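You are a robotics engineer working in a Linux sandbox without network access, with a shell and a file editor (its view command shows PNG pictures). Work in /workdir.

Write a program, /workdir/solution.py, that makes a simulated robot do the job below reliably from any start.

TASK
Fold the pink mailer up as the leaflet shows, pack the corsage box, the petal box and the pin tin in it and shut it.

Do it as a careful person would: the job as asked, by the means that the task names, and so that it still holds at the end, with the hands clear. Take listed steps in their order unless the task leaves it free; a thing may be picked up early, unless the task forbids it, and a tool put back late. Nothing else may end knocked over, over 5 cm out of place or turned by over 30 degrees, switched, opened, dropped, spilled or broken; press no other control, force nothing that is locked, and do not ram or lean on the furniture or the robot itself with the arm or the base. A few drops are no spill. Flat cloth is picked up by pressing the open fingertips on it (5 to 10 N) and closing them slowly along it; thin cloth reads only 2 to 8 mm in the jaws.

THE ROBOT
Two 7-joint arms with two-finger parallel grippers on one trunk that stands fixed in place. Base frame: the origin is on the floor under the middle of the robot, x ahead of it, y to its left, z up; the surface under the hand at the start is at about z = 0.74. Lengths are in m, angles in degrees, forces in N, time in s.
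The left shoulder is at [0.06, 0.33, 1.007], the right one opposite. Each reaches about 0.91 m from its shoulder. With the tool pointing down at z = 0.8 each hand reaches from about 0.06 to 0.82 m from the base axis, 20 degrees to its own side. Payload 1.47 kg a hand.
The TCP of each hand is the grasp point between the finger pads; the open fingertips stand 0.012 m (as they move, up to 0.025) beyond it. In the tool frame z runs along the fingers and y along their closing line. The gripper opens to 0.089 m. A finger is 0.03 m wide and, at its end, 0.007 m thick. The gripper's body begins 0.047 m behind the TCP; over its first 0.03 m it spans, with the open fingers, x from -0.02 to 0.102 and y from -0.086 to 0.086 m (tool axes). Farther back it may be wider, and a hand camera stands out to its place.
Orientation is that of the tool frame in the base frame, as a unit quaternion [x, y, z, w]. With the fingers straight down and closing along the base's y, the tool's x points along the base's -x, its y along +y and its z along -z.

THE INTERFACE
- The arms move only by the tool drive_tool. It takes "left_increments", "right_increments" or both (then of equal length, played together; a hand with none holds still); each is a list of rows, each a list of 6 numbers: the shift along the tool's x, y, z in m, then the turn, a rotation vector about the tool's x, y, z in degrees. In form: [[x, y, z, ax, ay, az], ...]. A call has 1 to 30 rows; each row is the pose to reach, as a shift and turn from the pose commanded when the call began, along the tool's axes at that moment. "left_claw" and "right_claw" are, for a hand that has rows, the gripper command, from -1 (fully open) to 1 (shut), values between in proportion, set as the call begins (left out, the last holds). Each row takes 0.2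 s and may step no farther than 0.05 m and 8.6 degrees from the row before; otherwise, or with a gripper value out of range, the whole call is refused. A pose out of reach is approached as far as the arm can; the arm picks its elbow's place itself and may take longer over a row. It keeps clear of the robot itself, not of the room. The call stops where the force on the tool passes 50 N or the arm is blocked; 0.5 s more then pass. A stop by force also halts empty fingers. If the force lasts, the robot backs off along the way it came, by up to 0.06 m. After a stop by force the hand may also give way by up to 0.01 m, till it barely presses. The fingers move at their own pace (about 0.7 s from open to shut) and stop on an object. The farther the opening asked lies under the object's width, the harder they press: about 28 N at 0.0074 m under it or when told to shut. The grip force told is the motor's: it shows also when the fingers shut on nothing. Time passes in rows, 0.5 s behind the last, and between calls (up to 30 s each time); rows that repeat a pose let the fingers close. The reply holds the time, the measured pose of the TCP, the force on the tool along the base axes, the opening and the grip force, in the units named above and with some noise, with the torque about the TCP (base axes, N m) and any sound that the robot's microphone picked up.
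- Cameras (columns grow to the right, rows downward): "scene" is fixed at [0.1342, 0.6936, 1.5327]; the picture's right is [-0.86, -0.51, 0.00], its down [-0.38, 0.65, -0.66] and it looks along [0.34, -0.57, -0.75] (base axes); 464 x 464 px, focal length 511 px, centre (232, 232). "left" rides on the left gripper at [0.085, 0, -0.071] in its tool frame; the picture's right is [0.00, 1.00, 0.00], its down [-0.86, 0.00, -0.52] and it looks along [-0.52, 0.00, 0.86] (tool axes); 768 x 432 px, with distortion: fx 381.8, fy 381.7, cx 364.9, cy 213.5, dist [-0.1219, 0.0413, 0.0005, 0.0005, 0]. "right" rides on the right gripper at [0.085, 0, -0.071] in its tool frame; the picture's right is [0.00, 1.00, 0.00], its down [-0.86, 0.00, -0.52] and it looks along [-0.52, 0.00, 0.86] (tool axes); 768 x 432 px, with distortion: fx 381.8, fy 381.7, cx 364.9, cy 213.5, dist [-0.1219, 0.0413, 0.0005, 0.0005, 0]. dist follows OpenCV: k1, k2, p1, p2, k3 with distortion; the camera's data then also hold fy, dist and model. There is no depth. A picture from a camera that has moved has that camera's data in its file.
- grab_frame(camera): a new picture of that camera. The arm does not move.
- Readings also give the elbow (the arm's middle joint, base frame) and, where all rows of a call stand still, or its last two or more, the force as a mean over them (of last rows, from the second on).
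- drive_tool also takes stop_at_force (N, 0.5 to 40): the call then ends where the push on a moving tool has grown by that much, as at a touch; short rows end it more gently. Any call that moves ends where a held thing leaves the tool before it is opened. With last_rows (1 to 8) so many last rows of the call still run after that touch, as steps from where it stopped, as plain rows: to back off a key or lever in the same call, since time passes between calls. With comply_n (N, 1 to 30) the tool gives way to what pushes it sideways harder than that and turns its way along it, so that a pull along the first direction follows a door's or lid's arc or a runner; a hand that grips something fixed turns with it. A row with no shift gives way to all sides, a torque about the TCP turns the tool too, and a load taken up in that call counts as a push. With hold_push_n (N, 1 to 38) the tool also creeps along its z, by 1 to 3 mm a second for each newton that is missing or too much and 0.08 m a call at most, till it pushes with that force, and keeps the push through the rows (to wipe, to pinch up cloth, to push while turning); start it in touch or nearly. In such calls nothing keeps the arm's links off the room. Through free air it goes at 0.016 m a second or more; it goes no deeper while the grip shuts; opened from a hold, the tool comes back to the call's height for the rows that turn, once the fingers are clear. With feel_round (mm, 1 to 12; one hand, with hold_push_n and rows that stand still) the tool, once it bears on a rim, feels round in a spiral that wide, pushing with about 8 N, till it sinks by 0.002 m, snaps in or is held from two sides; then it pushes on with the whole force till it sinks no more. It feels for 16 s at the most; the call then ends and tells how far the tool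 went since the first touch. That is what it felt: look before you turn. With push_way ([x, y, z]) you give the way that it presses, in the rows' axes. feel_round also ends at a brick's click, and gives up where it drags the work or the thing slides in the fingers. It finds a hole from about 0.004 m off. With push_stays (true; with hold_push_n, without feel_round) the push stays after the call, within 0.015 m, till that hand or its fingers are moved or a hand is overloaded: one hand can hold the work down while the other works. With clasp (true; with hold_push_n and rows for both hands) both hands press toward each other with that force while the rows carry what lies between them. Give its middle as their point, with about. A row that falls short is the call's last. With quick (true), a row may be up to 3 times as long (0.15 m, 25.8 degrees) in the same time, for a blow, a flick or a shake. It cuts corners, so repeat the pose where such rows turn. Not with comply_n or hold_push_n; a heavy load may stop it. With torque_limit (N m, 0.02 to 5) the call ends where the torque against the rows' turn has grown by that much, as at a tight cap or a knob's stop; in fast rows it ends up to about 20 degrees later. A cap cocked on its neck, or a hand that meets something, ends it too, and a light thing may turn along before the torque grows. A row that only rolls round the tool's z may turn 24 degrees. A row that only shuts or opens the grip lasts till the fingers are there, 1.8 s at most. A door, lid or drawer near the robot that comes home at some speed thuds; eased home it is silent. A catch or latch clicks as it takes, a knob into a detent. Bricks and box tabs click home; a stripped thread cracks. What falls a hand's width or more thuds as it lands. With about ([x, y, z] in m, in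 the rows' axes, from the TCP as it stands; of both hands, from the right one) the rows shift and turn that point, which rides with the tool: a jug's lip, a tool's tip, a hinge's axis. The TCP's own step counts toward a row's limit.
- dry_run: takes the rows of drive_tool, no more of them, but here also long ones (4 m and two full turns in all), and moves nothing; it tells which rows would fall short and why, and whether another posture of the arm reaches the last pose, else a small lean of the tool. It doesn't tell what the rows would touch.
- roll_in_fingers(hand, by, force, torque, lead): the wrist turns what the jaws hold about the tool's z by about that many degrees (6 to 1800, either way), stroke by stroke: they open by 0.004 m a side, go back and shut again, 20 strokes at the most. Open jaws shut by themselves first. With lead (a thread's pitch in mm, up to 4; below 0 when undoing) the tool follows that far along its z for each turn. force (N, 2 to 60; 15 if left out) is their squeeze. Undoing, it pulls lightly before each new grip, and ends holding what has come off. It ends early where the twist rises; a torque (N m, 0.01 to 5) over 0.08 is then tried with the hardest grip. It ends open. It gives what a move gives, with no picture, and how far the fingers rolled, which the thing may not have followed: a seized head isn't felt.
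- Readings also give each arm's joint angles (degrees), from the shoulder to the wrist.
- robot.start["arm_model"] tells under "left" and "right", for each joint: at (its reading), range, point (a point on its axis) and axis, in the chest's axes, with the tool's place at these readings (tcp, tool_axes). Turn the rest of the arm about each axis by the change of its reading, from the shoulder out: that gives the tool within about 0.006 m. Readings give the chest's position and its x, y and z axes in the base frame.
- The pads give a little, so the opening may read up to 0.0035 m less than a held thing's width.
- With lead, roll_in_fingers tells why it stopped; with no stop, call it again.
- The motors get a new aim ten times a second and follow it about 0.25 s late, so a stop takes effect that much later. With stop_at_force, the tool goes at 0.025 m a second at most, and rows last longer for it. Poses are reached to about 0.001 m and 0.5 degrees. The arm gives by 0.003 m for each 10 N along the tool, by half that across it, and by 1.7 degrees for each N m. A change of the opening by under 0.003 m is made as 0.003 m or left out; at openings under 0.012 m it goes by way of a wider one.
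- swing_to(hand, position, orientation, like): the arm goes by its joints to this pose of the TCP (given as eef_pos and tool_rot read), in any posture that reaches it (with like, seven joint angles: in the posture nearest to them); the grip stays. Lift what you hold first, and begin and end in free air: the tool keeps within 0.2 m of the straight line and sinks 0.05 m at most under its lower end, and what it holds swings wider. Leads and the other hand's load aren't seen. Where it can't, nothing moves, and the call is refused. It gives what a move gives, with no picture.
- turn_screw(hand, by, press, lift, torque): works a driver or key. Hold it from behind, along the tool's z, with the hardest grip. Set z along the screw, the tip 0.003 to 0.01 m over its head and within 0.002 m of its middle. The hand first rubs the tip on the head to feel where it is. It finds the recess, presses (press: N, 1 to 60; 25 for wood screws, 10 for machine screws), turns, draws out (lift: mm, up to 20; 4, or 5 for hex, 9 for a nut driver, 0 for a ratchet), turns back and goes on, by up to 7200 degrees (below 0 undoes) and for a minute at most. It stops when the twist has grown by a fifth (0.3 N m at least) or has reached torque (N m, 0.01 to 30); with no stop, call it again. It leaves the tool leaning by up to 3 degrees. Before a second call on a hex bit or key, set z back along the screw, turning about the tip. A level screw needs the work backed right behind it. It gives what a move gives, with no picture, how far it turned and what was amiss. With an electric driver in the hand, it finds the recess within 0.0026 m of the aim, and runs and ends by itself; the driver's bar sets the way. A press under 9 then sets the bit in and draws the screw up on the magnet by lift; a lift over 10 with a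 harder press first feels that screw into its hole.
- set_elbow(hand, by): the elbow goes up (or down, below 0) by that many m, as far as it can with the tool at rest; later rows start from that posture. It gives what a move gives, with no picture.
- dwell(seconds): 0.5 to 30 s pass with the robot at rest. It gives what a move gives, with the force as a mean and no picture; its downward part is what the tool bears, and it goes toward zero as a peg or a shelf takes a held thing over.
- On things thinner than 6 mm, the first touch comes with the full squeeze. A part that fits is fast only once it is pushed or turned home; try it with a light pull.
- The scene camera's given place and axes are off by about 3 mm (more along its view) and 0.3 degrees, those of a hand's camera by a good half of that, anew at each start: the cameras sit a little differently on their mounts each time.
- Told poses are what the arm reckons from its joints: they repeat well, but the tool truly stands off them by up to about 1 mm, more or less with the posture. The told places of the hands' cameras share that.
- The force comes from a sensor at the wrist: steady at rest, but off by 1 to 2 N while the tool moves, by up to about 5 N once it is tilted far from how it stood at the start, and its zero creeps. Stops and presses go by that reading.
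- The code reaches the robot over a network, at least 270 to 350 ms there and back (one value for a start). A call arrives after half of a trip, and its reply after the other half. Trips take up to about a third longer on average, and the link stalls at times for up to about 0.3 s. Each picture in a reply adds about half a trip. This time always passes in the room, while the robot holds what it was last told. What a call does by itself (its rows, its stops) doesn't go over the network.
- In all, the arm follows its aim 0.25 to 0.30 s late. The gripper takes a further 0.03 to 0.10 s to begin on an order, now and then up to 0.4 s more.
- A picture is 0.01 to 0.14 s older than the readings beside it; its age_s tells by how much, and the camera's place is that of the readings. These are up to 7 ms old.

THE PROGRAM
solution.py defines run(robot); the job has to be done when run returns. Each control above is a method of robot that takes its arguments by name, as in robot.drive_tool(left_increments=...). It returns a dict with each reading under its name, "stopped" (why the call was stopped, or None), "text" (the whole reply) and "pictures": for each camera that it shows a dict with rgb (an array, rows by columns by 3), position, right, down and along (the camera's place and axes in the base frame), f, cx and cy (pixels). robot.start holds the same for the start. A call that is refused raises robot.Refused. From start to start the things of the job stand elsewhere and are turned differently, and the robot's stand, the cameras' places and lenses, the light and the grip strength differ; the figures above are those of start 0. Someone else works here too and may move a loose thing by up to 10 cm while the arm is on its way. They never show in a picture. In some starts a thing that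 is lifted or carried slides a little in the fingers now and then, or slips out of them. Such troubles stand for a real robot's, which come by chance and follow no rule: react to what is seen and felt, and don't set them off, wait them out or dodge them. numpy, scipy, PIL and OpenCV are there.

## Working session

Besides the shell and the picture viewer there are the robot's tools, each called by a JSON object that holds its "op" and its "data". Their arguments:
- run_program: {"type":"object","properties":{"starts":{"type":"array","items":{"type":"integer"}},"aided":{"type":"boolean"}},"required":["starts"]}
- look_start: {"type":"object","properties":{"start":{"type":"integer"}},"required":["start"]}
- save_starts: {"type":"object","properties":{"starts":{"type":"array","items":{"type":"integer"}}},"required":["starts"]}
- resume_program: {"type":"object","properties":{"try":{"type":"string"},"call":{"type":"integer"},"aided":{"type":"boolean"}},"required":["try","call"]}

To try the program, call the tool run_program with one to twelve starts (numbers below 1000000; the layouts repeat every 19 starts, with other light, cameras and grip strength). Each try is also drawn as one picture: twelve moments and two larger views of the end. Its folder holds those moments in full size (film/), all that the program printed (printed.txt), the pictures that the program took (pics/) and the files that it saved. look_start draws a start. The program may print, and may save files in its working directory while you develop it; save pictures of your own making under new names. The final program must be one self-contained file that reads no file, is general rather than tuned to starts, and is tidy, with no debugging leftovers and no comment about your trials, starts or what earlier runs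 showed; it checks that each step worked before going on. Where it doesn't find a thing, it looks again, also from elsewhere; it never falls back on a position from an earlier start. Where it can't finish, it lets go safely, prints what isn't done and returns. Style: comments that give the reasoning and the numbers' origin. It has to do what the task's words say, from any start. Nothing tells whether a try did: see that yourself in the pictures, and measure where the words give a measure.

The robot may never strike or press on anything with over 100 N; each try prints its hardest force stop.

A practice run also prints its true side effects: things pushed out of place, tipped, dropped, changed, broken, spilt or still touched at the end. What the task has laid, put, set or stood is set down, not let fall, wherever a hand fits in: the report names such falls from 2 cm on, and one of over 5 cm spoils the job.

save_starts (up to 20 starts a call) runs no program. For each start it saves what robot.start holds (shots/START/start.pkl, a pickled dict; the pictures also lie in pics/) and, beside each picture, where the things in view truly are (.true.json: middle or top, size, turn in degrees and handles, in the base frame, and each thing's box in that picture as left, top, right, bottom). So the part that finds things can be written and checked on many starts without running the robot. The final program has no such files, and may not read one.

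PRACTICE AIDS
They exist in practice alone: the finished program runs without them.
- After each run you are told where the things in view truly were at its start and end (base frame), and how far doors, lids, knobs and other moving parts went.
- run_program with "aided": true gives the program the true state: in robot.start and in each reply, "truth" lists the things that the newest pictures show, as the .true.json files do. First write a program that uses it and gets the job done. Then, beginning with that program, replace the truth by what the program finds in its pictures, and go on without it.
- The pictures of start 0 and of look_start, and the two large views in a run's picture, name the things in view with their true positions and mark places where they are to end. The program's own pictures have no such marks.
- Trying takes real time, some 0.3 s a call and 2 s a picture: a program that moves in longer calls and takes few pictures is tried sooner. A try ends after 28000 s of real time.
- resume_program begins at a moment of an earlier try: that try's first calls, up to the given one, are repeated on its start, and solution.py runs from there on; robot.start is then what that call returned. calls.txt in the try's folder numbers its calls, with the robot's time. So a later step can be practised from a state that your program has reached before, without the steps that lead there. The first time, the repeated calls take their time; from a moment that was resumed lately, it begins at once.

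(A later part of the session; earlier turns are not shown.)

{"op": "run_program", "data": {"starts": [1,2,4,5,6,8], "aided": true}}

```text
start 1: the program ran to its end; ended at 714 s after 340 calls; force stops 0; side effects: none; picture: runs/059_start1/film.png
truly, at the start (base frame, m): pink mailer middle [0.343, 0.181, 0.741], turned -123.0 degrees; corsage box middle [0.448, -0.217, 0.756], turned 93.0 degrees; pink mailer inside top [0.346, 0.179, 0.743], turned -123.0 degrees; petal box middle [0.533, -0.214, 0.755], turned 93.0 degrees; pin tin middle [0.618, -0.21, 0.754], turned 93.0 degrees; order board middle [0.533, -0.214, 0.743], turned 93.0 degrees; pink mailer back wall middle [0.421, 0.13, 0.741], turned to -0.0 degrees (shut 90.0, open 0.0); pink mailer left back ear middle [0.489, 0.238, 0.741], turned to 0.0 degrees (shut 90.0, open 0.0); pink mailer left outer wall middle [0.417, 0.294, 0.741], turned to 0.0 degrees (shut 90.0, open 0.0); pink mailer left wall top middle [0.436, 0.323, 0.741], turned to 0.0 degrees (shut 90.0, open 0.0); pink mailer lid middle [0.498, 0.08, 0.741], turned to 0.0 degrees (shut 90.0, open 0.0); pink mailer left lid wing middle [0.561, 0.177, 0.741], turned to 0.0 degrees (shut 90.0, open 0.0); pink mailer front wall middle [0.265, 0.231, 0.741], turned to 0.0 degrees (shut 90.0, open 0.0); pink mailer left inner wall middle [0.454, 0.352, 0.741], turned to 0.0 degrees (shut 90.0, open 0.0); pink mailer left front ear middle [0.335, 0.338, 0.741], turned to -0.0 degrees (shut 90.0, open 0.0); pink mailer right back ear middle [0.351, 0.024, 0.741], turned to 0.0 degrees (shut 90.0, open 0.0)
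truly, at the end (base frame, m): pink mailer left wall top middle [0.437, 0.313, 0.804], turned to 92.6 degrees (shut 90.0, open 0.0); pink mailer left outer wall middle [0.437, 0.316, 0.773], turned to 89.6 degrees (shut 90.0, open 0.0); pink mailer left lid wing middle [0.438, 0.305, 0.779], turned to 89.0 degrees (shut 90.0, open 0.0); pink mailer left inner wall middle [0.437, 0.309, 0.773], turned to 86.7 degrees (shut 90.0, open 0.0); pink mailer lid middle [0.445, 0.213, 0.802], turned to 91.5 degrees (shut 90.0, open 0.0); pink mailer right wall top middle [0.451, 0.113, 0.804], turned to 92.1 degrees (shut 90.0, open 0.0); pink mailer back wall middle [0.505, 0.218, 0.773], turned to 90.7 degrees (shut 90.0, open 0.0); pink mailer tuck flap middle [0.386, 0.209, 0.772], turned to 88.1 degrees (shut 90.0, open 0.0); pink mailer right outer wall middle [0.452, 0.11, 0.773], turned to 89.6 degrees (shut 90.0, open 0.0); pink mailer front wall middle [0.383, 0.209, 0.773], turned to 89.7 degrees (shut 90.0, open 0.0); pink mailer right inner wall middle [0.451, 0.117, 0.773], turned to 87.3 degrees (shut 90.0, open 0.0); pink mailer right lid wing middle [0.451, 0.127, 0.779], turned to 103.2 degrees (shut 90.0, open 0.0); order board middle [0.533, -0.214, 0.743], turned 93.0 degrees
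truly, parts that move: pink mailer back wall turns from 90 (shut) to 0 (open) degrees: -0 at the start, -0.2 to 162.9 on the way, 90.7 at the end; pink mailer left back ear turns from 90 (shut) to 0 (open) degrees: 0 at the start, -78.8 to 158.5 on the way, 89.6 at the end; pink mailer left outer wall turns from 90 (shut) to 0 (open) degrees: 0 at the start, 0 to 90.4 on the way, 89.6 at the end; pink mailer left wall top turns from 90 (shut) to 0 (open) degrees: 0 at the start, 0 to 98.6 on the way, 92.6 at the end; pink mailer lid turns from 90 (shut) to 0 (open) degrees: 0 at the start, -78.1 to 91.5 on the way, 91.5 at the end; pink mailer left lid wing turns from 90 (shut) to 0 (open) degrees: 0 at the start, 0 to 154.8 on the way, 89 at the end; pink mailer front wall turns from 90 (shut) to 0 (open) degrees: 0 at the start, 0 to 161.5 on the way, 89.7 at the end; pink mailer left inner wall turns from 90 (shut) to 0 (open) degrees: 0 at the start, 0 to 109.7 on the way, 86.7 at the end
  #35 lift_front: right hand out of reach, approached as far as the arm can: row 1
The mailer is folded, packed and shut.

start 2: the program ran to its end; ended at 710 s after 345 calls; force stops 0; side effects: none; picture: runs/059_start2/film.png
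truly, at the start (base frame, m): pink mailer middle [0.372, 0.109, 0.741], turned -110.0 degrees; corsage box middle [0.432, -0.273, 0.756], turned 82.0 degrees; pink mailer inside top [0.375, 0.108, 0.743], turned -110.0 degrees; petal box middle [0.516, -0.285, 0.755], turned 82.0 degrees; pin tin middle [0.6, -0.296, 0.754], turned 82.0 degrees; pink mailer back wall middle [0.459, 0.078, 0.741], turned to -0.0 degrees (shut 90.0, open 0.0); pink mailer left back ear middle [0.501, 0.198, 0.741], turned to 0.0 degrees (shut 90.0, open 0.0); pink mailer left outer wall middle [0.417, 0.236, 0.741], turned to 0.0 degrees (shut 90.0, open 0.0); pink mailer left wall top middle [0.428, 0.269, 0.741], turned to 0.0 degrees (shut 90.0, open 0.0); pink mailer lid middle [0.545, 0.047, 0.741], turned to 0.0 degrees (shut 90.0, open 0.0); pink mailer left lid wing middle [0.585, 0.156, 0.741], turned to 0.0 degrees (shut 90.0, open 0.0); pink mailer front wall middle [0.284, 0.14, 0.741], turned to 0.0 degrees (shut 90.0, open 0.0); pink mailer left inner wall middle [0.44, 0.301, 0.741], turned to 0.0 degrees (shut 90.0, open 0.0); pink mailer left front ear middle [0.328, 0.26, 0.741], turned to -0.0 degrees (shut 90.0, open 0.0); pink mailer right back ear middle [0.415, -0.042, 0.741], turned to 0.0 degrees (shut 90.0, open 0.0); pink mailer right outer wall middle [0.326, -0.018, 0.741], turned to 0.0 degrees (shut 90.0, open 0.0)
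truly, at the end (base frame, m): pink mailer middle [0.427, 0.218, 0.741], turned -80.0 degrees; pink mailer left wall top middle [0.41, 0.317, 0.804], turned to 92.6 degrees (shut 90.0, open 0.0); pink mailer left outer wall middle [0.409, 0.32, 0.773], turned to 89.6 degrees (shut 90.0, open 0.0); pink mailer left lid wing middle [0.412, 0.309, 0.779], turned to 89.0 degrees (shut 90.0, open 0.0); pink mailer left inner wall middle [0.41, 0.313, 0.773], turned to 86.7 degrees (shut 90.0, open 0.0); pink mailer lid middle [0.428, 0.218, 0.802], turned to 91.5 degrees (shut 90.0, open 0.0); pink mailer back wall middle [0.487, 0.228, 0.773], turned to 90.7 degrees (shut 90.0, open 0.0); pink mailer right wall top middle [0.444, 0.119, 0.804], turned to 92.1 degrees (shut 90.0, open 0.0); pink mailer right outer wall middle [0.444, 0.116, 0.773], turned to 89.6 degrees (shut 90.0, open 0.0); pink mailer tuck flap middle [0.369, 0.208, 0.772], turned to 88.1 degrees (shut 90.0, open 0.0); pink mailer front wall middle [0.366, 0.208, 0.773], turned to 89.7 degrees (shut 90.0, open 0.0); pink mailer right inner wall middle [0.443, 0.123, 0.773], turned to 87.2 degrees (shut 90.0, open 0.0); pink mailer right lid wing middle [0.442, 0.133, 0.779], turned to 103.1 degrees (shut 90.0, open 0.0); order board middle [0.516, -0.285, 0.743], turned 82.0 degrees
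truly, parts that move: pink mailer back wall turns from 90 (shut) to 0 (open) degrees: -0 at the start, -0.4 to 163 on the way, 90.7 at the end; pink mailer left back ear turns from 90 (shut) to 0 (open) degrees: 0 at the start, -78.8 to 159.4 on the way, 89.6 at the end; pink mailer left outer wall turns from 90 (shut) to 0 (open) degrees: 0 at the start, 0 to 90.4 on the way, 89.6 at the end; pink mailer left wall top turns from 90 (shut) to 0 (open) degrees: 0 at the start, 0 to 98.6 on the way, 92.6 at the end; pink mailer lid turns from 90 (shut) to 0 (open) degrees: 0 at the start, -77.6 to 91.5 on the way, 91.5 at the end; pink mailer left lid wing turns from 90 (shut) to 0 (open) degrees: 0 at the start, 0 to 155.5 on the way, 89 at the end; pink mailer front wall turns from 90 (shut) to 0 (open) degrees: 0 at the start, 0 to 161.6 on the way, 89.7 at the end; pink mailer left inner wall turns from 90 (shut) to 0 (open) degrees: 0 at the start, 0 to 110.6 on the way, 86.7 at the end
The mailer is folded, packed and shut.

start 4: the program ran to its end; ended at 763 s after 375 calls; force stops 0; side effects: none; picture: runs/059_start4/film.png
truly, at the start (base frame, m): pink mailer middle [0.585, 0.284, 0.741], turned -40.0 degrees; corsage box middle [0.614, -0.275, 0.756], turned -147.0 degrees; pink mailer inside top [0.588, 0.287, 0.743], turned -40.0 degrees; petal box middle [0.567, -0.204, 0.755], turned -147.0 degrees; pin tin middle [0.52, -0.133, 0.754], turned -147.0 degrees; pink mailer front wall middle [0.526, 0.213, 0.741], turned to 0.0 degrees (shut 90.0, open 0.0); pink mailer left front ear middle [0.429, 0.295, 0.741], turned to -0.0 degrees (shut 90.0, open 0.0); pink mailer right front ear middle [0.624, 0.132, 0.741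], turned to -0.0 degrees (shut 90.0, open 0.0); pink mailer left outer wall middle [0.482, 0.37, 0.741], turned to 0.0 degrees (shut 90.0, open 0.0); order board middle [0.567, -0.204, 0.743], turned -147.0 degrees; pink mailer left wall top middle [0.455, 0.393, 0.741], turned to 0.0 degrees (shut 90.0, open 0.0); pink mailer right outer wall middle [0.689, 0.197, 0.741], turned to 0.0 degrees (shut 90.0, open 0.0); pink mailer back wall middle [0.645, 0.355, 0.741], turned to -0.0 degrees (shut 90.0, open 0.0); pink mailer left inner wall middle [0.429, 0.415, 0.741], turned to 0.0 degrees (shut 90.0, open 0.0); pink mailer right wall top middle [0.715, 0.175, 0.741], turned to 0.0 degrees (shut 90.0, open 0.0); pink mailer left back ear middle [0.546, 0.436, 0.741], turned to 0.0 degrees (shut 90.0, open 0.0)
truly, at the end (base frame, m): pink mailer middle [0.442, 0.21, 0.741], turned -84.0 degrees; pink mailer left wall top middle [0.431, 0.31, 0.805], turned to 89.9 degrees (shut 90.0, open 0.0); pink mailer left outer wall middle [0.431, 0.313, 0.773], turned to 89.6 degrees (shut 90.0, open 0.0); pink mailer left lid wing middle [0.433, 0.302, 0.779], turned to 89.1 degrees (shut 90.0, open 0.0); pink mailer left inner wall middle [0.431, 0.306, 0.774], turned to 89.4 degrees (shut 90.0, open 0.0); pink mailer lid middle [0.442, 0.21, 0.802], turned to 91.5 degrees (shut 90.0, open 0.0); pink mailer right wall top middle [0.452, 0.111, 0.804], turned to 92.3 degrees (shut 90.0, open 0.0); pink mailer back wall middle [0.502, 0.217, 0.773], turned to 90.7 degrees (shut 90.0, open 0.0); pink mailer right outer wall middle [0.453, 0.107, 0.773], turned to 89.6 degrees (shut 90.0, open 0.0); pink mailer tuck flap middle [0.383, 0.204, 0.772], turned to 88.1 degrees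 (shut 90.0, open 0.0); pink mailer front wall middle [0.38, 0.204, 0.773], turned to 89.7 degrees (shut 90.0, open 0.0); pink mailer right inner wall middle [0.452, 0.114, 0.773], turned to 87.0 degrees (shut 90.0, open 0.0); pink mailer right lid wing middle [0.451, 0.124, 0.779], turned to 103.2 degrees (shut 90.0, open 0.0); order board middle [0.567, -0.204, 0.743], turned -147.0 degrees
truly, parts that move: pink mailer front wall turns from 90 (shut) to 0 (open) degrees: 0 at the start, -0.4 to 161.2 on the way, 89.7 at the end; pink mailer left front ear turns from 90 (shut) to 0 (open) degrees: -0 at the start, -78.1 to 166.4 on the way, 89.5 at the end; pink mailer right front ear turns from 90 (shut) to 0 (open) degrees: -0 at the start, -78.1 to 165.2 on the way, 89.5 at the end; pink mailer left outer wall turns from 90 (shut) to 0 (open) degrees: 0 at the start, 0 to 90.4 on the way, 89.6 at the end; pink mailer left wall top turns from 90 (shut) to 0 (open) degrees: 0 at the start, 0 to 98.8 on the way, 89.9 at the end; pink mailer right outer wall turns from 90 (shut) to 0 (open) degrees: 0 at the start, 0 to 90.4 on the way, 89.6 at the end; pink mailer back wall turns from 90 (shut) to 0 (open) degrees: -0 at the start, -0.1 to 162.8 on the way, 90.7 at the end; pink mailer left inner wall turns from 90 (shut) to 0 (open) degrees: 0 at the start, 0 to 108.7 on the way, 89.4 at the end
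  #46 lift_front: stopped in row 6 (right hand): the arm was blocked (hand on something outside); the commanded pose is now the 
lifting the front wall: stopped in row 6 (right hand): the arm was blocked (hand on something outside); the commanded pose is now the measured one; looking again
  #55 relocate: right hand out of reach, approached as far as the arm can: row 1
The mailer is folded, packed and shut.

start 5: the program ran to its end; ended at 742 s after 341 calls; force stops 0; side effects: none; picture: runs/059_start5/film.png
truly, at the start (base frame, m): pink mailer middle [0.473, 0.147, 0.741], turned -62.0 degrees; corsage box middle [0.603, -0.161, 0.756], turned -25.0 degrees; pink mailer inside top [0.477, 0.149, 0.743], turned -62.0 degrees; petal box middle [0.567, -0.239, 0.755], turned -25.0 degrees; pin tin middle [0.532, -0.316, 0.754], turned -25.0 degrees; pink mailer front wall middle [0.391, 0.103, 0.741], turned to 0.0 degrees (shut 90.0, open 0.0); pink mailer left outer wall middle [0.41, 0.266, 0.741], turned to 0.0 degrees (shut 90.0, open 0.0); pink mailer left front ear middle [0.332, 0.216, 0.741], turned to -0.0 degrees (shut 90.0, open 0.0); pink mailer back wall middle [0.555, 0.191, 0.741], turned to -0.0 degrees (shut 90.0, open 0.0); pink mailer left wall top middle [0.393, 0.297, 0.741], turned to 0.0 degrees (shut 90.0, open 0.0); order board middle [0.567, -0.239, 0.743], turned -25.0 degrees; pink mailer left back ear middle [0.494, 0.303, 0.741], turned to 0.0 degrees (shut 90.0, open 0.0); pink mailer right front ear middle [0.452, -0.008, 0.741], turned to -0.0 degrees (shut 90.0, open 0.0); pink mailer left inner wall middle [0.377, 0.327, 0.741], turned to 0.0 degrees (shut 90.0, open 0.0); pink mailer right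 outer wall middle [0.537, 0.028, 0.741], turned to 0.0 degrees (shut 90.0, open 0.0); pink mailer right inner wall middle [0.57, -0.033, 0.741], turned to 0.0 degrees (shut 90.0, open 0.0)
truly, at the end (base frame, m): pink mailer middle [0.439, 0.209, 0.741], turned -85.0 degrees; pink mailer left wall top middle [0.43, 0.309, 0.805], turned to 89.9 degrees (shut 90.0, open 0.0); pink mailer left outer wall middle [0.43, 0.312, 0.773], turned to 89.6 degrees (shut 90.0, open 0.0); pink mailer left lid wing middle [0.432, 0.301, 0.779], turned to 89.1 degrees (shut 90.0, open 0.0); pink mailer left inner wall middle [0.431, 0.305, 0.774], turned to 89.5 degrees (shut 90.0, open 0.0); pink mailer right wall top middle [0.448, 0.109, 0.804], turned to 92.6 degrees (shut 90.0, open 0.0); pink mailer lid middle [0.44, 0.209, 0.802], turned to 91.5 degrees (shut 90.0, open 0.0); pink mailer back wall middle [0.5, 0.215, 0.773], turned to 90.7 degrees (shut 90.0, open 0.0); pink mailer right outer wall middle [0.449, 0.106, 0.773], turned to 89.6 degrees (shut 90.0, open 0.0); pink mailer tuck flap middle [0.381, 0.204, 0.772], turned to 88.1 degrees (shut 90.0, open 0.0); pink mailer right inner wall middle [0.448, 0.113, 0.773], turned to 86.7 degrees (shut 90.0, open 0.0); pink mailer front wall middle [0.378, 0.204, 0.773], turned to 89.7 degrees (shut 90.0, open 0.0); pink mailer right lid wing middle [0.448, 0.123, 0.779], turned to 103.2 degrees (shut 90.0, open 0.0); order board middle [0.567, -0.239, 0.743], turned -25.0 degrees
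truly, parts that move: pink mailer front wall turns from 90 (shut) to 0 (open) degrees: 0 at the start, 0 to 161 on the way, 89.7 at the end; pink mailer left outer wall turns from 90 (shut) to 0 (open) degrees: 0 at the start, 0 to 90.4 on the way, 89.6 at the end; pink mailer left front ear turns from 90 (shut) to 0 (open) degrees: -0 at the start, -77.5 to 163.3 on the way, 89.5 at the end; pink mailer back wall turns from 90 (shut) to 0 (open) degrees: -0 at the start, -0.2 to 163.3 on the way, 90.7 at the end; pink mailer left wall top turns from 90 (shut) to 0 (open) degrees: 0 at the start, 0 to 98.8 on the way, 89.9 at the end; pink mailer left back ear turns from 90 (shut) to 0 (open) degrees: 0 at the start, -78.8 to 158.9 on the way, 89.5 at the end; pink mailer right front ear turns from 90 (shut) to 0 (open) degrees: -0 at the start, -77.5 to 164.8 on the way, 89.5 at the end; pink mailer left inner wall turns from 90 (shut) to 0 (open) degrees: 0 at the start, 0 to 110.6 on the way, 89.5 at the end
The mailer is folded, packed and shut.

start 6: the program ran to its end; ended at 790 s after 360 calls; force stops 0; side effects: none; picture: runs/059_start6/film.png
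truly, at the start (base frame, m): pink mailer middle [0.49, 0.278, 0.741], turned -69.0 degrees; corsage box middle [0.573, -0.177, 0.756], turned -133.0 degrees; pink mailer inside top [0.494, 0.28, 0.743], turned -69.0 degrees; petal box middle [0.511, -0.119, 0.755], turned -133.0 degrees; pin tin middle [0.449, -0.061, 0.754], turned -133.0 degrees; order board middle [0.511, -0.119, 0.743], turned -133.0 degrees; pink mailer front wall middle [0.404, 0.245, 0.741], turned to 0.0 degrees (shut 90.0, open 0.0); pink mailer left front ear middle [0.359, 0.365, 0.741], turned to -0.0 degrees (shut 90.0, open 0.0); pink mailer right front ear middle [0.45, 0.127, 0.741], turned to -0.0 degrees (shut 90.0, open 0.0); pink mailer right inner wall middle [0.563, 0.087, 0.741], turned to 0.0 degrees (shut 90.0, open 0.0); pink mailer left outer wall middle [0.443, 0.404, 0.741], turned to 0.0 degrees (shut 90.0, open 0.0); pink mailer right outer wall middle [0.538, 0.152, 0.741], turned to 0.0 degrees (shut 90.0, open 0.0); pink mailer right wall top middle [0.551, 0.119, 0.741], turned to 0.0 degrees (shut 90.0, open 0.0); pink mailer left wall top middle [0.43, 0.437, 0.741], turned to 0.0 degrees (shut 90.0, open 0.0); pink mailer back wall middle [0.578, 0.311, 0.741], turned to -0.0 degrees (shut 90.0, open 0.0); pink mailer left inner wall middle [0.418, 0.469, 0.741], turned to 0.0 degrees (shut 90.0, open 0.0)
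truly, at the end (base frame, m): pink mailer middle [0.319, 0.158, 0.741], turned -37.0 degrees; pink mailer right wall top middle [0.398, 0.097, 0.805], turned to 89.2 degrees (shut 90.0, open 0.0); pink mailer right outer wall middle [0.401, 0.095, 0.773], turned to 89.6 degrees (shut 90.0, open 0.0); pink mailer right lid wing middle [0.389, 0.105, 0.779], turned to 99.4 degrees (shut 90.0, open 0.0); pink mailer right inner wall middle [0.395, 0.099, 0.774], turned to 90.1 degrees (shut 90.0, open 0.0); order board middle [0.511, -0.119, 0.743], turned -133.0 degrees; pink mailer lid middle [0.319, 0.158, 0.802], turned to 91.1 degrees (shut 90.0, open 0.0); pink mailer front wall middle [0.281, 0.108, 0.773], turned to 89.3 degrees (shut 90.0, open 0.0); pink mailer tuck flap middle [0.283, 0.111, 0.772], turned to 88.5 degrees (shut 90.0, open 0.0); pink mailer back wall middle [0.355, 0.206, 0.773], turned to 91.1 degrees (shut 90.0, open 0.0); pink mailer left wall top middle [0.239, 0.218, 0.804], turned to 93.6 degrees (shut 90.0, open 0.0); pink mailer left lid wing middle [0.245, 0.214, 0.779], turned to 89.0 degrees (shut 90.0, open 0.0); pink mailer left inner wall middle [0.242, 0.216, 0.773], turned to 85.7 degrees (shut 90.0, open 0.0); pink mailer left outer wall middle [0.236, 0.22, 0.773], turned to 89.6 degrees (shut 90.0, open 0.0)
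truly, parts that move: pink mailer front wall turns from 90 (shut) to 0 (open) degrees: 0 at the start, 0 to 160.6 on the way, 89.3 at the end; pink mailer left front ear turns from 90 (shut) to 0 (open) degrees: -0 at the start, -76.1 to 163.9 on the way, 89.5 at the end; pink mailer right front ear turns from 90 (shut) to 0 (open) degrees: -0 at the start, -76.1 to 165.4 on the way, 89.5 at the end; pink mailer right inner wall turns from 90 (shut) to 0 (open) degrees: 0 at the start, 0 to 109.3 on the way, 90.1 at the end; pink mailer left outer wall turns from 90 (shut) to 0 (open) degrees: 0 at the start, 0 to 90.4 on the way, 89.6 at the end; pink mailer right outer wall turns from 90 (shut) to 0 (open) degrees: 0 at the start, -0.8 to 90.4 on the way, 89.6 at the end; pink mailer right wall top turns from 90 (shut) to 0 (open) degrees: 0 at the start, 0 to 98.9 on the way, 89.2 at the end; pink mailer left wall top turns from 90 (shut) to 0 (open) degrees: 0 at the start, 0 to 99 on the way, 93.6 at the end
  #349 shut_lid: left hand out of reach, approached as far as the arm can: row 9 (row 9: joint 2, 4 at its end (1 is at the sho
shutting the lid: out of reach, approached as far as the arm can: row 9 (row 9: joint 2, 4 at its end (1 is at the shoulder); short by 0.017 m and 8.0 degrees); looking again
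The mailer is folded, packed and shut.

start 8: the program ran to its end; ended at 711 s after 345 calls; force stops 0; side effects: none; picture: runs/059_start8/film.png
truly, at the start (base frame, m): pink mailer middle [0.438, 0.255, 0.741], turned -103.0 degrees; corsage box middle [0.511, 0.004, 0.756], turned 34.0 degrees; pink mailer inside top [0.442, 0.254, 0.743], turned -103.0 degrees; petal box middle [0.559, -0.066, 0.755], turned 34.0 degrees; pin tin middle [0.607, -0.136, 0.754], turned 34.0 degrees; order board middle [0.559, -0.066, 0.743], turned 34.0 degrees; pink mailer front wall middle [0.347, 0.276, 0.741], turned to 0.0 degrees (shut 90.0, open 0.0); pink mailer left outer wall middle [0.468, 0.387, 0.741], turned to 0.0 degrees (shut 90.0, open 0.0); pink mailer left front ear middle [0.377, 0.4, 0.741], turned to -0.0 degrees (shut 90.0, open 0.0); pink mailer right inner wall middle [0.392, 0.056, 0.741], turned to 0.0 degrees (shut 90.0, open 0.0); pink mailer left wall top middle [0.476, 0.421, 0.741], turned to 0.0 degrees (shut 90.0, open 0.0); pink mailer back wall middle [0.529, 0.234, 0.741], turned to -0.0 degrees (shut 90.0, open 0.0); pink mailer right wall top middle [0.4, 0.089, 0.741], turned to 0.0 degrees (shut 90.0, open 0.0); pink mailer left back ear middle [0.556, 0.359, 0.741], turned to 0.0 degrees (shut 90.0, open 0.0); pink mailer right back ear middle [0.499, 0.11, 0.741], turned to 0.0 degrees (shut 90.0, open 0.0); pink mailer left inner wall middle [0.483, 0.454, 0.741], turned to 0.0 degrees (shut 90.0, open 0.0)
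truly, at the end (base frame, m): pink mailer middle [0.44, 0.235, 0.741], turned -85.0 degrees; pink mailer left wall top middle [0.432, 0.335, 0.805], turned to 89.5 degrees (shut 90.0, open 0.0); pink mailer left outer wall middle [0.432, 0.338, 0.773], turned to 89.6 degrees (shut 90.0, open 0.0); pink mailer left inner wall middle [0.432, 0.331, 0.774], turned to 89.8 degrees (shut 90.0, open 0.0); pink mailer right wall top middle [0.448, 0.135, 0.805], turned to 89.5 degrees (shut 90.0, open 0.0); pink mailer lid middle [0.441, 0.235, 0.802], turned to 91.5 degrees (shut 90.0, open 0.0); pink mailer back wall middle [0.501, 0.24, 0.773], turned to 90.7 degrees (shut 90.0, open 0.0); pink mailer right outer wall middle [0.449, 0.132, 0.773], turned to 89.6 degrees (shut 90.0, open 0.0); pink mailer tuck flap middle [0.382, 0.23, 0.772], turned to 88.1 degrees (shut 90.0, open 0.0); pink mailer front wall middle [0.379, 0.23, 0.773], turned to 89.7 degrees (shut 90.0, open 0.0); pink mailer right inner wall middle [0.448, 0.139, 0.774], turned to 89.8 degrees (shut 90.0, open 0.0); pink mailer right lid wing middle [0.448, 0.149, 0.779], turned to 103.2 degrees (shut 90.0, open 0.0); order board middle [0.559, -0.066, 0.743], turned 34.0 degrees
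truly, parts that move: pink mailer front wall turns from 90 (shut) to 0 (open) degrees: 0 at the start, 0 to 160.8 on the way, 89.7 at the end; pink mailer left outer wall turns from 90 (shut) to 0 (open) degrees: 0 at the start, 0 to 90.4 on the way, 89.6 at the end; pink mailer left front ear turns from 90 (shut) to 0 (open) degrees: -0 at the start, -76.7 to 163.6 on the way, 89.5 at the end; pink mailer right inner wall turns from 90 (shut) to 0 (open) degrees: 0 at the start, 0 to 108.5 on the way, 89.8 at the end; pink mailer left wall top turns from 90 (shut) to 0 (open) degrees: 0 at the start, 0 to 98.9 on the way, 89.5 at the end; pink mailer back wall turns from 90 (shut) to 0 (open) degrees: -0 at the start, -0.1 to 163.2 on the way, 90.7 at the end; pink mailer right wall top turns from 90 (shut) to 0 (open) degrees: 0 at the start, 0 to 98.8 on the way, 89.5 at the end; pink mailer left back ear turns from 90 (shut) to 0 (open) degrees: 0 at the start, -78.8 to 162.2 on the way, 89.5 at the end
The mailer is folded, packed and shut.
```

```bash
cd /workdir && cat fin/j_lid.py; t(){ awk -v a=$2 -v b=$3 '/^#/{n=substr($1,2)+0} n>=a&&n<=b' runs/$1/trace.txt | sed -E 's/\| [A-Za-z]+=[^|]*\| q/| q/' | cut -c1-190; }; t 059_start6 340 360
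```

```text
# ---------------------------------------------------------------- the lid

# Corners of the two shut fingertips and of their thicker part behind, from the tip, in tool axes.
FINGERTIP = np.array([(x, y, 0) for x in (-0.015, 0.015) for y in (-0.006, 0.006)]
                     + [(x, y, -0.012) for x in (-0.011, 0.011) for y in (-0.013, 0.013)])


def touching(P, point, normal):
    """Pose P, placed so that the shut fingers just touch the card at this point of its middle plane."""
    return P.put(point + normal * (CARD / 2 + (FINGERTIP @ (P.R.T @ -normal)).max()), TIP)


def toward_front(M, angle):
    """Direction at this angle from the blank's x, over the top toward the front wall."""
    return M.vec(cs(angle)[0], 0, cs(angle)[1])


def lid_pose(M, A, x, y, up, s, lean, at):
    """A pose given as for an upright lid (x behind it, up from its hinge), turned with it to angle A."""
    return M.pose(LID_HINGE + V(x, y, up), -90 * s, lean, at).turned(M.vec(0, 1, 0), 90 - A, M.pt(*LID_HINGE))


def wing_pose(M, A, s, x, out, opening, swing=0):
    """From the side, the front fingertip at x behind the lid and `out` beyond the wing's hinge."""
    y = s * (0.092 + out)
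    return lid_pose(M, A, x, y, 0.072 if s > 0 else 0.06, s, (0, 75 * s), (0, s * opening / 2, tip_z(opening))).turned(
        V(0, 0, -s), swing, M.pt(LID_HINGE[0] + x, y, 0))


def fold_wing(job, M, A, s, openings):
    """A finger rolls the wing round to the lid's inside, with the other finger behind the lid.
    Closing them then creases it without any push on the box. The hand stays on."""
    w = 0.051
    job.go(s, wing_pose(M, A, s, 0.028, 0.08, w, 15), wing_pose(M, A, s, 0.028, 0.04, w, 15), opening=w)
    job.go(s, *(wing_pose(M, A, s, 0.014 * cs(a)[0] - 0.039 * cs(a)[1], 0.037 * cs(a)[0] + 0.004 * cs(a)[1], w, 15 - a / 6)
                for a in range(0, 91, 15)), wing_pose(M, A, s, -0.039, -0.011, w), step=0.007)
    job.state[SIDE[s] + ' wing'] = 98
    job.grip(s, 0.036, wing_pose(M, A, s, -0.033, -0.011, 0.036))
    job.go(s, wing_pose(M, A, s, -0.033, -0.033, 0.036), step=0.006)
    for w in openings:
        if job.grip(s, w, wing_pose(M, A, s, 0.0015 - max(w, 0.007), -0.033, max(w, 0.007))) < 0.009:
            break
    if not 0.004 < job.opening(s) < openings[-1] + 0.011:
        raise Hitch('the wing is not between the fingers')


def leave_wing(job, M, A, s):
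    for w in (0.025, 0.045, 0.07):
        job.grip(s, w, wing_pose(M, A, s, 0.003 - w, -0.033, w))
    job.go(s, wing_pose(M, A, s, 0.008 - w, -0.03, w), wing_pose(M, A, s, 0.008 - w, 0.06, w), step=0.025)


def fold_flap(job, M, A):
    """A shut left finger bends the tuck flap to 150 degrees, which leaves it at 79. Farther, and it would not
    spring against the front wall to keep the lid shut; less, and steering it in would push the box away."""
    def bending(angle):
        P = M.pose((0, 0, 0), -90, (np.interp(angle, (0, 60, 150), (12, 0, -12)), 15))
        point = (M.pt(*LID_HINGE) + 0.12 * toward_front(M, A) + M.vec(0, -0.01, 0)
                 + np.interp(angle, (0, 60), (0.043, 0.038)) * toward_front(M, A + angle))
        return touching(P, point, toward_front(M, A + angle - 90))

    job.go(1, bending(-25).up(0.04), bending(-25), opening=0)
    job.go(1, *(bending(a) for a in range(-15, 121, 15)), step=0.01)
    job.state['flap'] = 79
    job.go(1, *(bending(a) for a in (135, 142, 149, 155, 155)), step=0.005)
    job.go(1, *(bending(a) for a in range(140, 59, -20)), bending(60).up(0.03), step=0.015)


def fold_lid_parts(job):
    """The left hand steadies the lid by its flap while the right folds its wing. The right then
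    holds on, and the left folds the flap and the other wing."""
    job.let_go()
    job.both([watch_pose(job.box, 1)], [gate(job.box).up(0.05), watch_pose(job.box, -1)])
    job.drag(1)
    job.park(1)
    job.look({'lid': job.angle('lid')})
    flat = job.angle('flap') < 25
    M, A = job.box if flat else job.hold(1), job.lid_angle

    def on_flap(up):
        return lid_pose(M, A, 0, -0.04 + 0.36 * (up - 0.125), up, 1, (0, 20), TIP)

    above = M.pose((0.03, 0.15, 0.28), -90, (0, 25))
    if flat:
        job.go(1, above, on_flap(0.21), on_flap(0.195), opening=0.05)
        job.go(1, on_flap(0.125), step=0.015)
        job.pinch(1, 'tuck flap')
    fold_wing(job, M, A, -1, (0.018, 0, 0))
    if flat:
        job.release(1, 0.03, on_flap(0.2))
    else:
        job.let_go()
        job.go(1, above)
    if job.angle('flap') < FLAP_IN:
        fold_flap(job, M, A)
    if job.angle('L wing') < WING_IN:
        job.go(1, M.pose((0.08, 0.18, 0.24), -90, (5, 50)))
        # Shut only to 20 mm, this wing rests near 90 degrees and leaves more room for the things.
        fold_wing(job, M, A, 1, (0.026, 0.019) if job.angle('L wing') < 60 else (0.022, 0.012))
        leave_wing(job, M, A, 1)
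    job.go(1, watch_pose(M, 1).up(0.12))
    leave_wing(job, M, A, -1)
    job.travel(-1, watch_pose(M, -1).up(0.12))       # high enough to have the flap in the picture
    job.look({'flap': 79, 'L wing': 90, 'R wing': 103}, sweep(0, 125, 'flap', 'L wing', 'R wing'))


def on_lid(M, angle):
    """The shut left fingers on the lid's outer face, 0.092 m from its hinge."""
    P = M.pose((0, 0, 0), 0, (np.interp(angle, (85, 150), (14, 0)), np.interp(angle, (110, 170), (50, 25))))
    point = M.pt(*LID_HINGE) + 0.092 * toward_front(M, angle) + M.vec(0, np.interp(angle, (105, 144), (0.03, -0.005)), 0)
    return touching(P, point, toward_front(M, angle - 90))


def from_front(M, point, normal):
    """The shut right fingers on something that faces the robot."""
    return touching(M.pose((0, 0, 0), 90, (-25, -48)), point, normal)


def tuck_flap(job):
    """The left hand pushes the lid down. The right first keeps the box from sliding, then steers the flap
    in: at 152 degrees of the lid, its end is level with the front wall and clears it from 102 on."""
    M, A = job.box, job.lid_angle

    def on_wall(z):
        return M.pose((-0.037, -0.091, z), 0, (0, -65), TIP)

    def steering(lid, flap):
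        hinge = M.pt(*LID_HINGE) + 0.12 * toward_front(M, lid) + M.vec(0, -0.028, 0)
        down = toward_front(M, lid + flap)
        reach = min(0.04, (hinge[2] - TABLE - 0.086) / -down[2])       # the fingertip stays above the front wall
        return from_front(M, hinge + reach * down, toward_front(M, lid + flap - 90))

    if A < 125:
        job.go(-1, on_wall(0.09).moved(M.vec(0, -0.08, 0.04)), on_wall(0.085), opening=0)
        job.go(-1, on_wall(0.06), step=0.002, touch=4)
        job.go(-1, job.aim[-1].up(-0.006), step=0.003)
    behind = 0.025 * toward_front(M, A - 90)
    job.go(1, on_lid(M, A).moved(behind + M.vec(0.01, 0.13, 0.02)), on_lid(M, A).moved(behind), opening=0)
    job.state['lid'] = 45
    if job.go(1, *(on_lid(M, a) for a in np.linspace(min(A, 140), 144, 16)), step=0.01, touch=12):
        raise Hitch('a wing catches on the wall')
    first = steering(144, 55).moved(M.vec(-0.02, 0, 0.01))
    job.go(-1, job.aim[-1].moved(M.vec(0, -0.02, 0.02)), first.moved(M.vec(0, -0.09, 0)), first, step=0.03, opening=0)
    job.go(-1, *(steering(144, a) for a in range(60, 111, 10)), step=0.005)
    angles = np.linspace(144, 158, 8)
    job.play({1: [on_lid(M, a) for a in angles], -1: [steering(a, np.interp(a, (150, 158), (110, 106))) for a in angles]})
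    job.go(-1, job.aim[-1].moved(M.vec(-0.03, -0.01, 0.01)), job.aim[-1].moved(M.vec(-0.04, -0.03, 0)), step=0.02)


def shut_lid(job):
    """Only friction keeps the lid shut. So while the left hand presses it home, the right pushes the front
    wall snug against the flap, and the left then lifts off too slowly for the lid to gather speed."""
    M = job.box
    wall = from_front(M, M.pt(-0.0615, -0.045, 0.052), M.vec(-1, 0, 0))
    if job.lid_angle < 160:
        tuck_flap(job)
    else:
        job.both([on_lid(M, 160).moved(M.vec(0, 0.1, 0.04)), on_lid(M, 160).up(0.01)],
                 [wall.moved(M.vec(-0.04, -0.1, 0.05))], openings={1: 0, -1: 0})
    job.go(1, *(on_lid(M, a) for a in range(162, 191, 4)), step=0.003, touch=12)
    down = job.aim[1]
    # A flap that went outside of the front wall stops the lid 7 mm short.
    if down.p[2] < on_lid(M, 177.5).p[2]:
        job.both([down.up(-0.004)], [wall.moved(M.vec(-0.02, 0, 0))], step=0.015)
        job.go(-1, wall.moved(M.vec(0.012, 0, 0)), step=0.002, touch=3)
        job.go(-1, job.aim[-1].moved(M.vec(-0.025, -0.02, 0.02)), step=0.01)
    job.go(1, down.up(0.008), step=0.001)

    # With its camera underneath, the left hand looks level along the lid, where any gap stands out.
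    level = M.pose((0, 0.2, 0.12), 90, (0, 38))
    job.both([down.up(0.08), level.up(0.06), level], [watch_pose(M, -1, 70)], step=0.03, openings={1: 0.085})
    inside = [{'lid': a, 'flap': 179 - a} for a in range(70, 93, 2)]
    outside = [{'lid': a, 'flap': f} for a in range(35, 70, 5) for f in range(40, 91, 10)]
    job.look({'lid': 90, 'flap': 89}, [inside + outside])
#340 t=746 tuck_flap:1697 | l [13, 7, 148] F[1, 0, 1] w0.0 | r [-93, -39, 158] F[1, 1, -1] w0.0 | q [50, -54, -51, 180, -45, 18, 84] [-37, -42, 76, 150, 106, 79, -152] ey-177
#341 t=750 tuck_flap:1698 | l [7, 6, 148] F[1, 0, 1] w0.0 | r [-63, -39, 114] F[-1, -1, 0] w0.0 | q [50, -54, -51, 180, -45, 18, 84] [-55, -41, 95, 143, 111, 78, -157] ey-139
#342 t=752 tuck_flap:1700 | l [-7, 2, 130] F[2, 2, 3] w0.0 | r [-71, -36, 100] F[-1, -2, -2] w0.0 | q [53, -46, -43, 179, -45, 17, 93] [-56, -42, 97, 144, 113, 78, -159] ey-135
#343 t=754 tuck_flap:1701 | l [-8, 2, 129] F[1, 0, 2] w0.0 | r [-116, -55, 102] F[0, 1, 0] w0.0 | q [53, -46, -43, 179, -45, 16, 93] [-52, -40, 90, 152, 109, 80, -163] ey-151
#344 t=759 shut_lid:1714 | l [-16, 2, 87] F[0, 0, 4] w0.0 | r [-114, -55, 102] F[0, 1, -1] w0.0 | q [56, -28, -42, 177, -47, 5, 99] [-52, -40, 90, 151, 109, 80, -163] ey-151
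#345 t=761 shut_lid:1718 | l [-16, 2, 86] F[-2, 2, 11] w0.0 | r [-103, -45, 66] F[0, 1, 0] w0.0 | q [56, -28, -42, 177, -47, 5, 99] [-60, -42, 101, 149, 115, 80, -167] ey-129
#346 t=764 shut_lid:1719 | l [-17, 3, 87] F[0, -1, 4] w0.0 | r [-85, -49, 66] F[0, 1, 0] w0.0 | q [55, -28, -42, 177, -47, 5, 99] [-63, -43, 104, 145, 115, 81, -165] ey-120
#347 t=766 shut_lid:1720 | l [-17, 3, 87] F[0, -1, 4] w0.0 | r [-114, -62, 86] F[1, 1, -1] w0.0 | q [55, -28, -42, 177, -47, 5, 99] [-58, -40, 94, 151, 110, 81, -166] ey-141
#348 t=769 shut_lid:1721 | l [-16, 2, 98] F[0, -1, 0] w0.0 | r [-114, -62, 86] F[0, 1, -1] w0.0 | q [56, -34, -42, 177, -45, 10, 98] [-58, -40, 95, 150, 110, 81, -166] ey-141
#349 t=772 shut_lid:1725 | l [16, 78, 176] F[0, -1, 0] w84.7 | r [-69, -236, 210] F[2, 0, -1] w0.0 | q [57, -116, -56, 181, -59, 85, 134] [-124, -48, 117, 97, 83, 127, -145] ey-164
   >> left hand out of reach, approached as far as the arm can: row 9 (row 9: joint 2, 4 at its end (1 is at the shoulder); short by 0.017 m and 8.0 degrees)
#350 t=773 clear:979 | l [16, 78, 177] F[0, -1, 0] w84.7 | r [-69, -236, 210] F[2, 0, -1] w0.0 | q [58, -116, -56, 181, -59, 85, 134] [-124, -48, 117, 97, 83, 127, -145] ey-164
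#351 t=774 clear:979 | l [16, 78, 177] F[0, -1, 0] w84.7 | r [-69, -236, 210] F[2, 0, -1] w11.8 | q [58, -116, -56, 181, -59, 85, 134] [-124, -48, 117, 97, 83, 127, -145] ey-164
#352 t=777 clear:984 | l [16, 78, 177] F[0, -1, 0] w84.7 | r [-81, -281, 247] F[2, 0, -1] w11.8 | q [58, -116, -56, 181, -59, 85, 134] [-132, -48, 117, 88, 82, 132, -142] ey-188
#353 t=779 clear:984 | l [22, 102, 241] F[0, -1, -1] w84.7 | r [-81, -281, 247] F[2, 1, -1] w11.8 | q [55, -107, -32, 173, -34, 82, 127] [-132, -48, 117, 88, 82, 132, -142] ey-189
#357 t=783 swing:797 | l [22, 102, 240] F[0, 0, 0] w84.7 | r [-81, -281, 248] F[2, 0, -1] w11.8 | q [0, -90, 1, 174, 24, 76, 75] [-132, -48, 117, 88, 82, 132, -142] ey-189 SWING_TO
#358 t=788 relocate:920 | l [262, 83, 240] F[0, -1, 0] w84.7 | r [-121, -206, 240] F[0, 1, 0] w11.8 | q [64, -75, -80, 123, -17, 83, -85] [-64, -45, 65, 141, 91, 98, -123] ey-138
```

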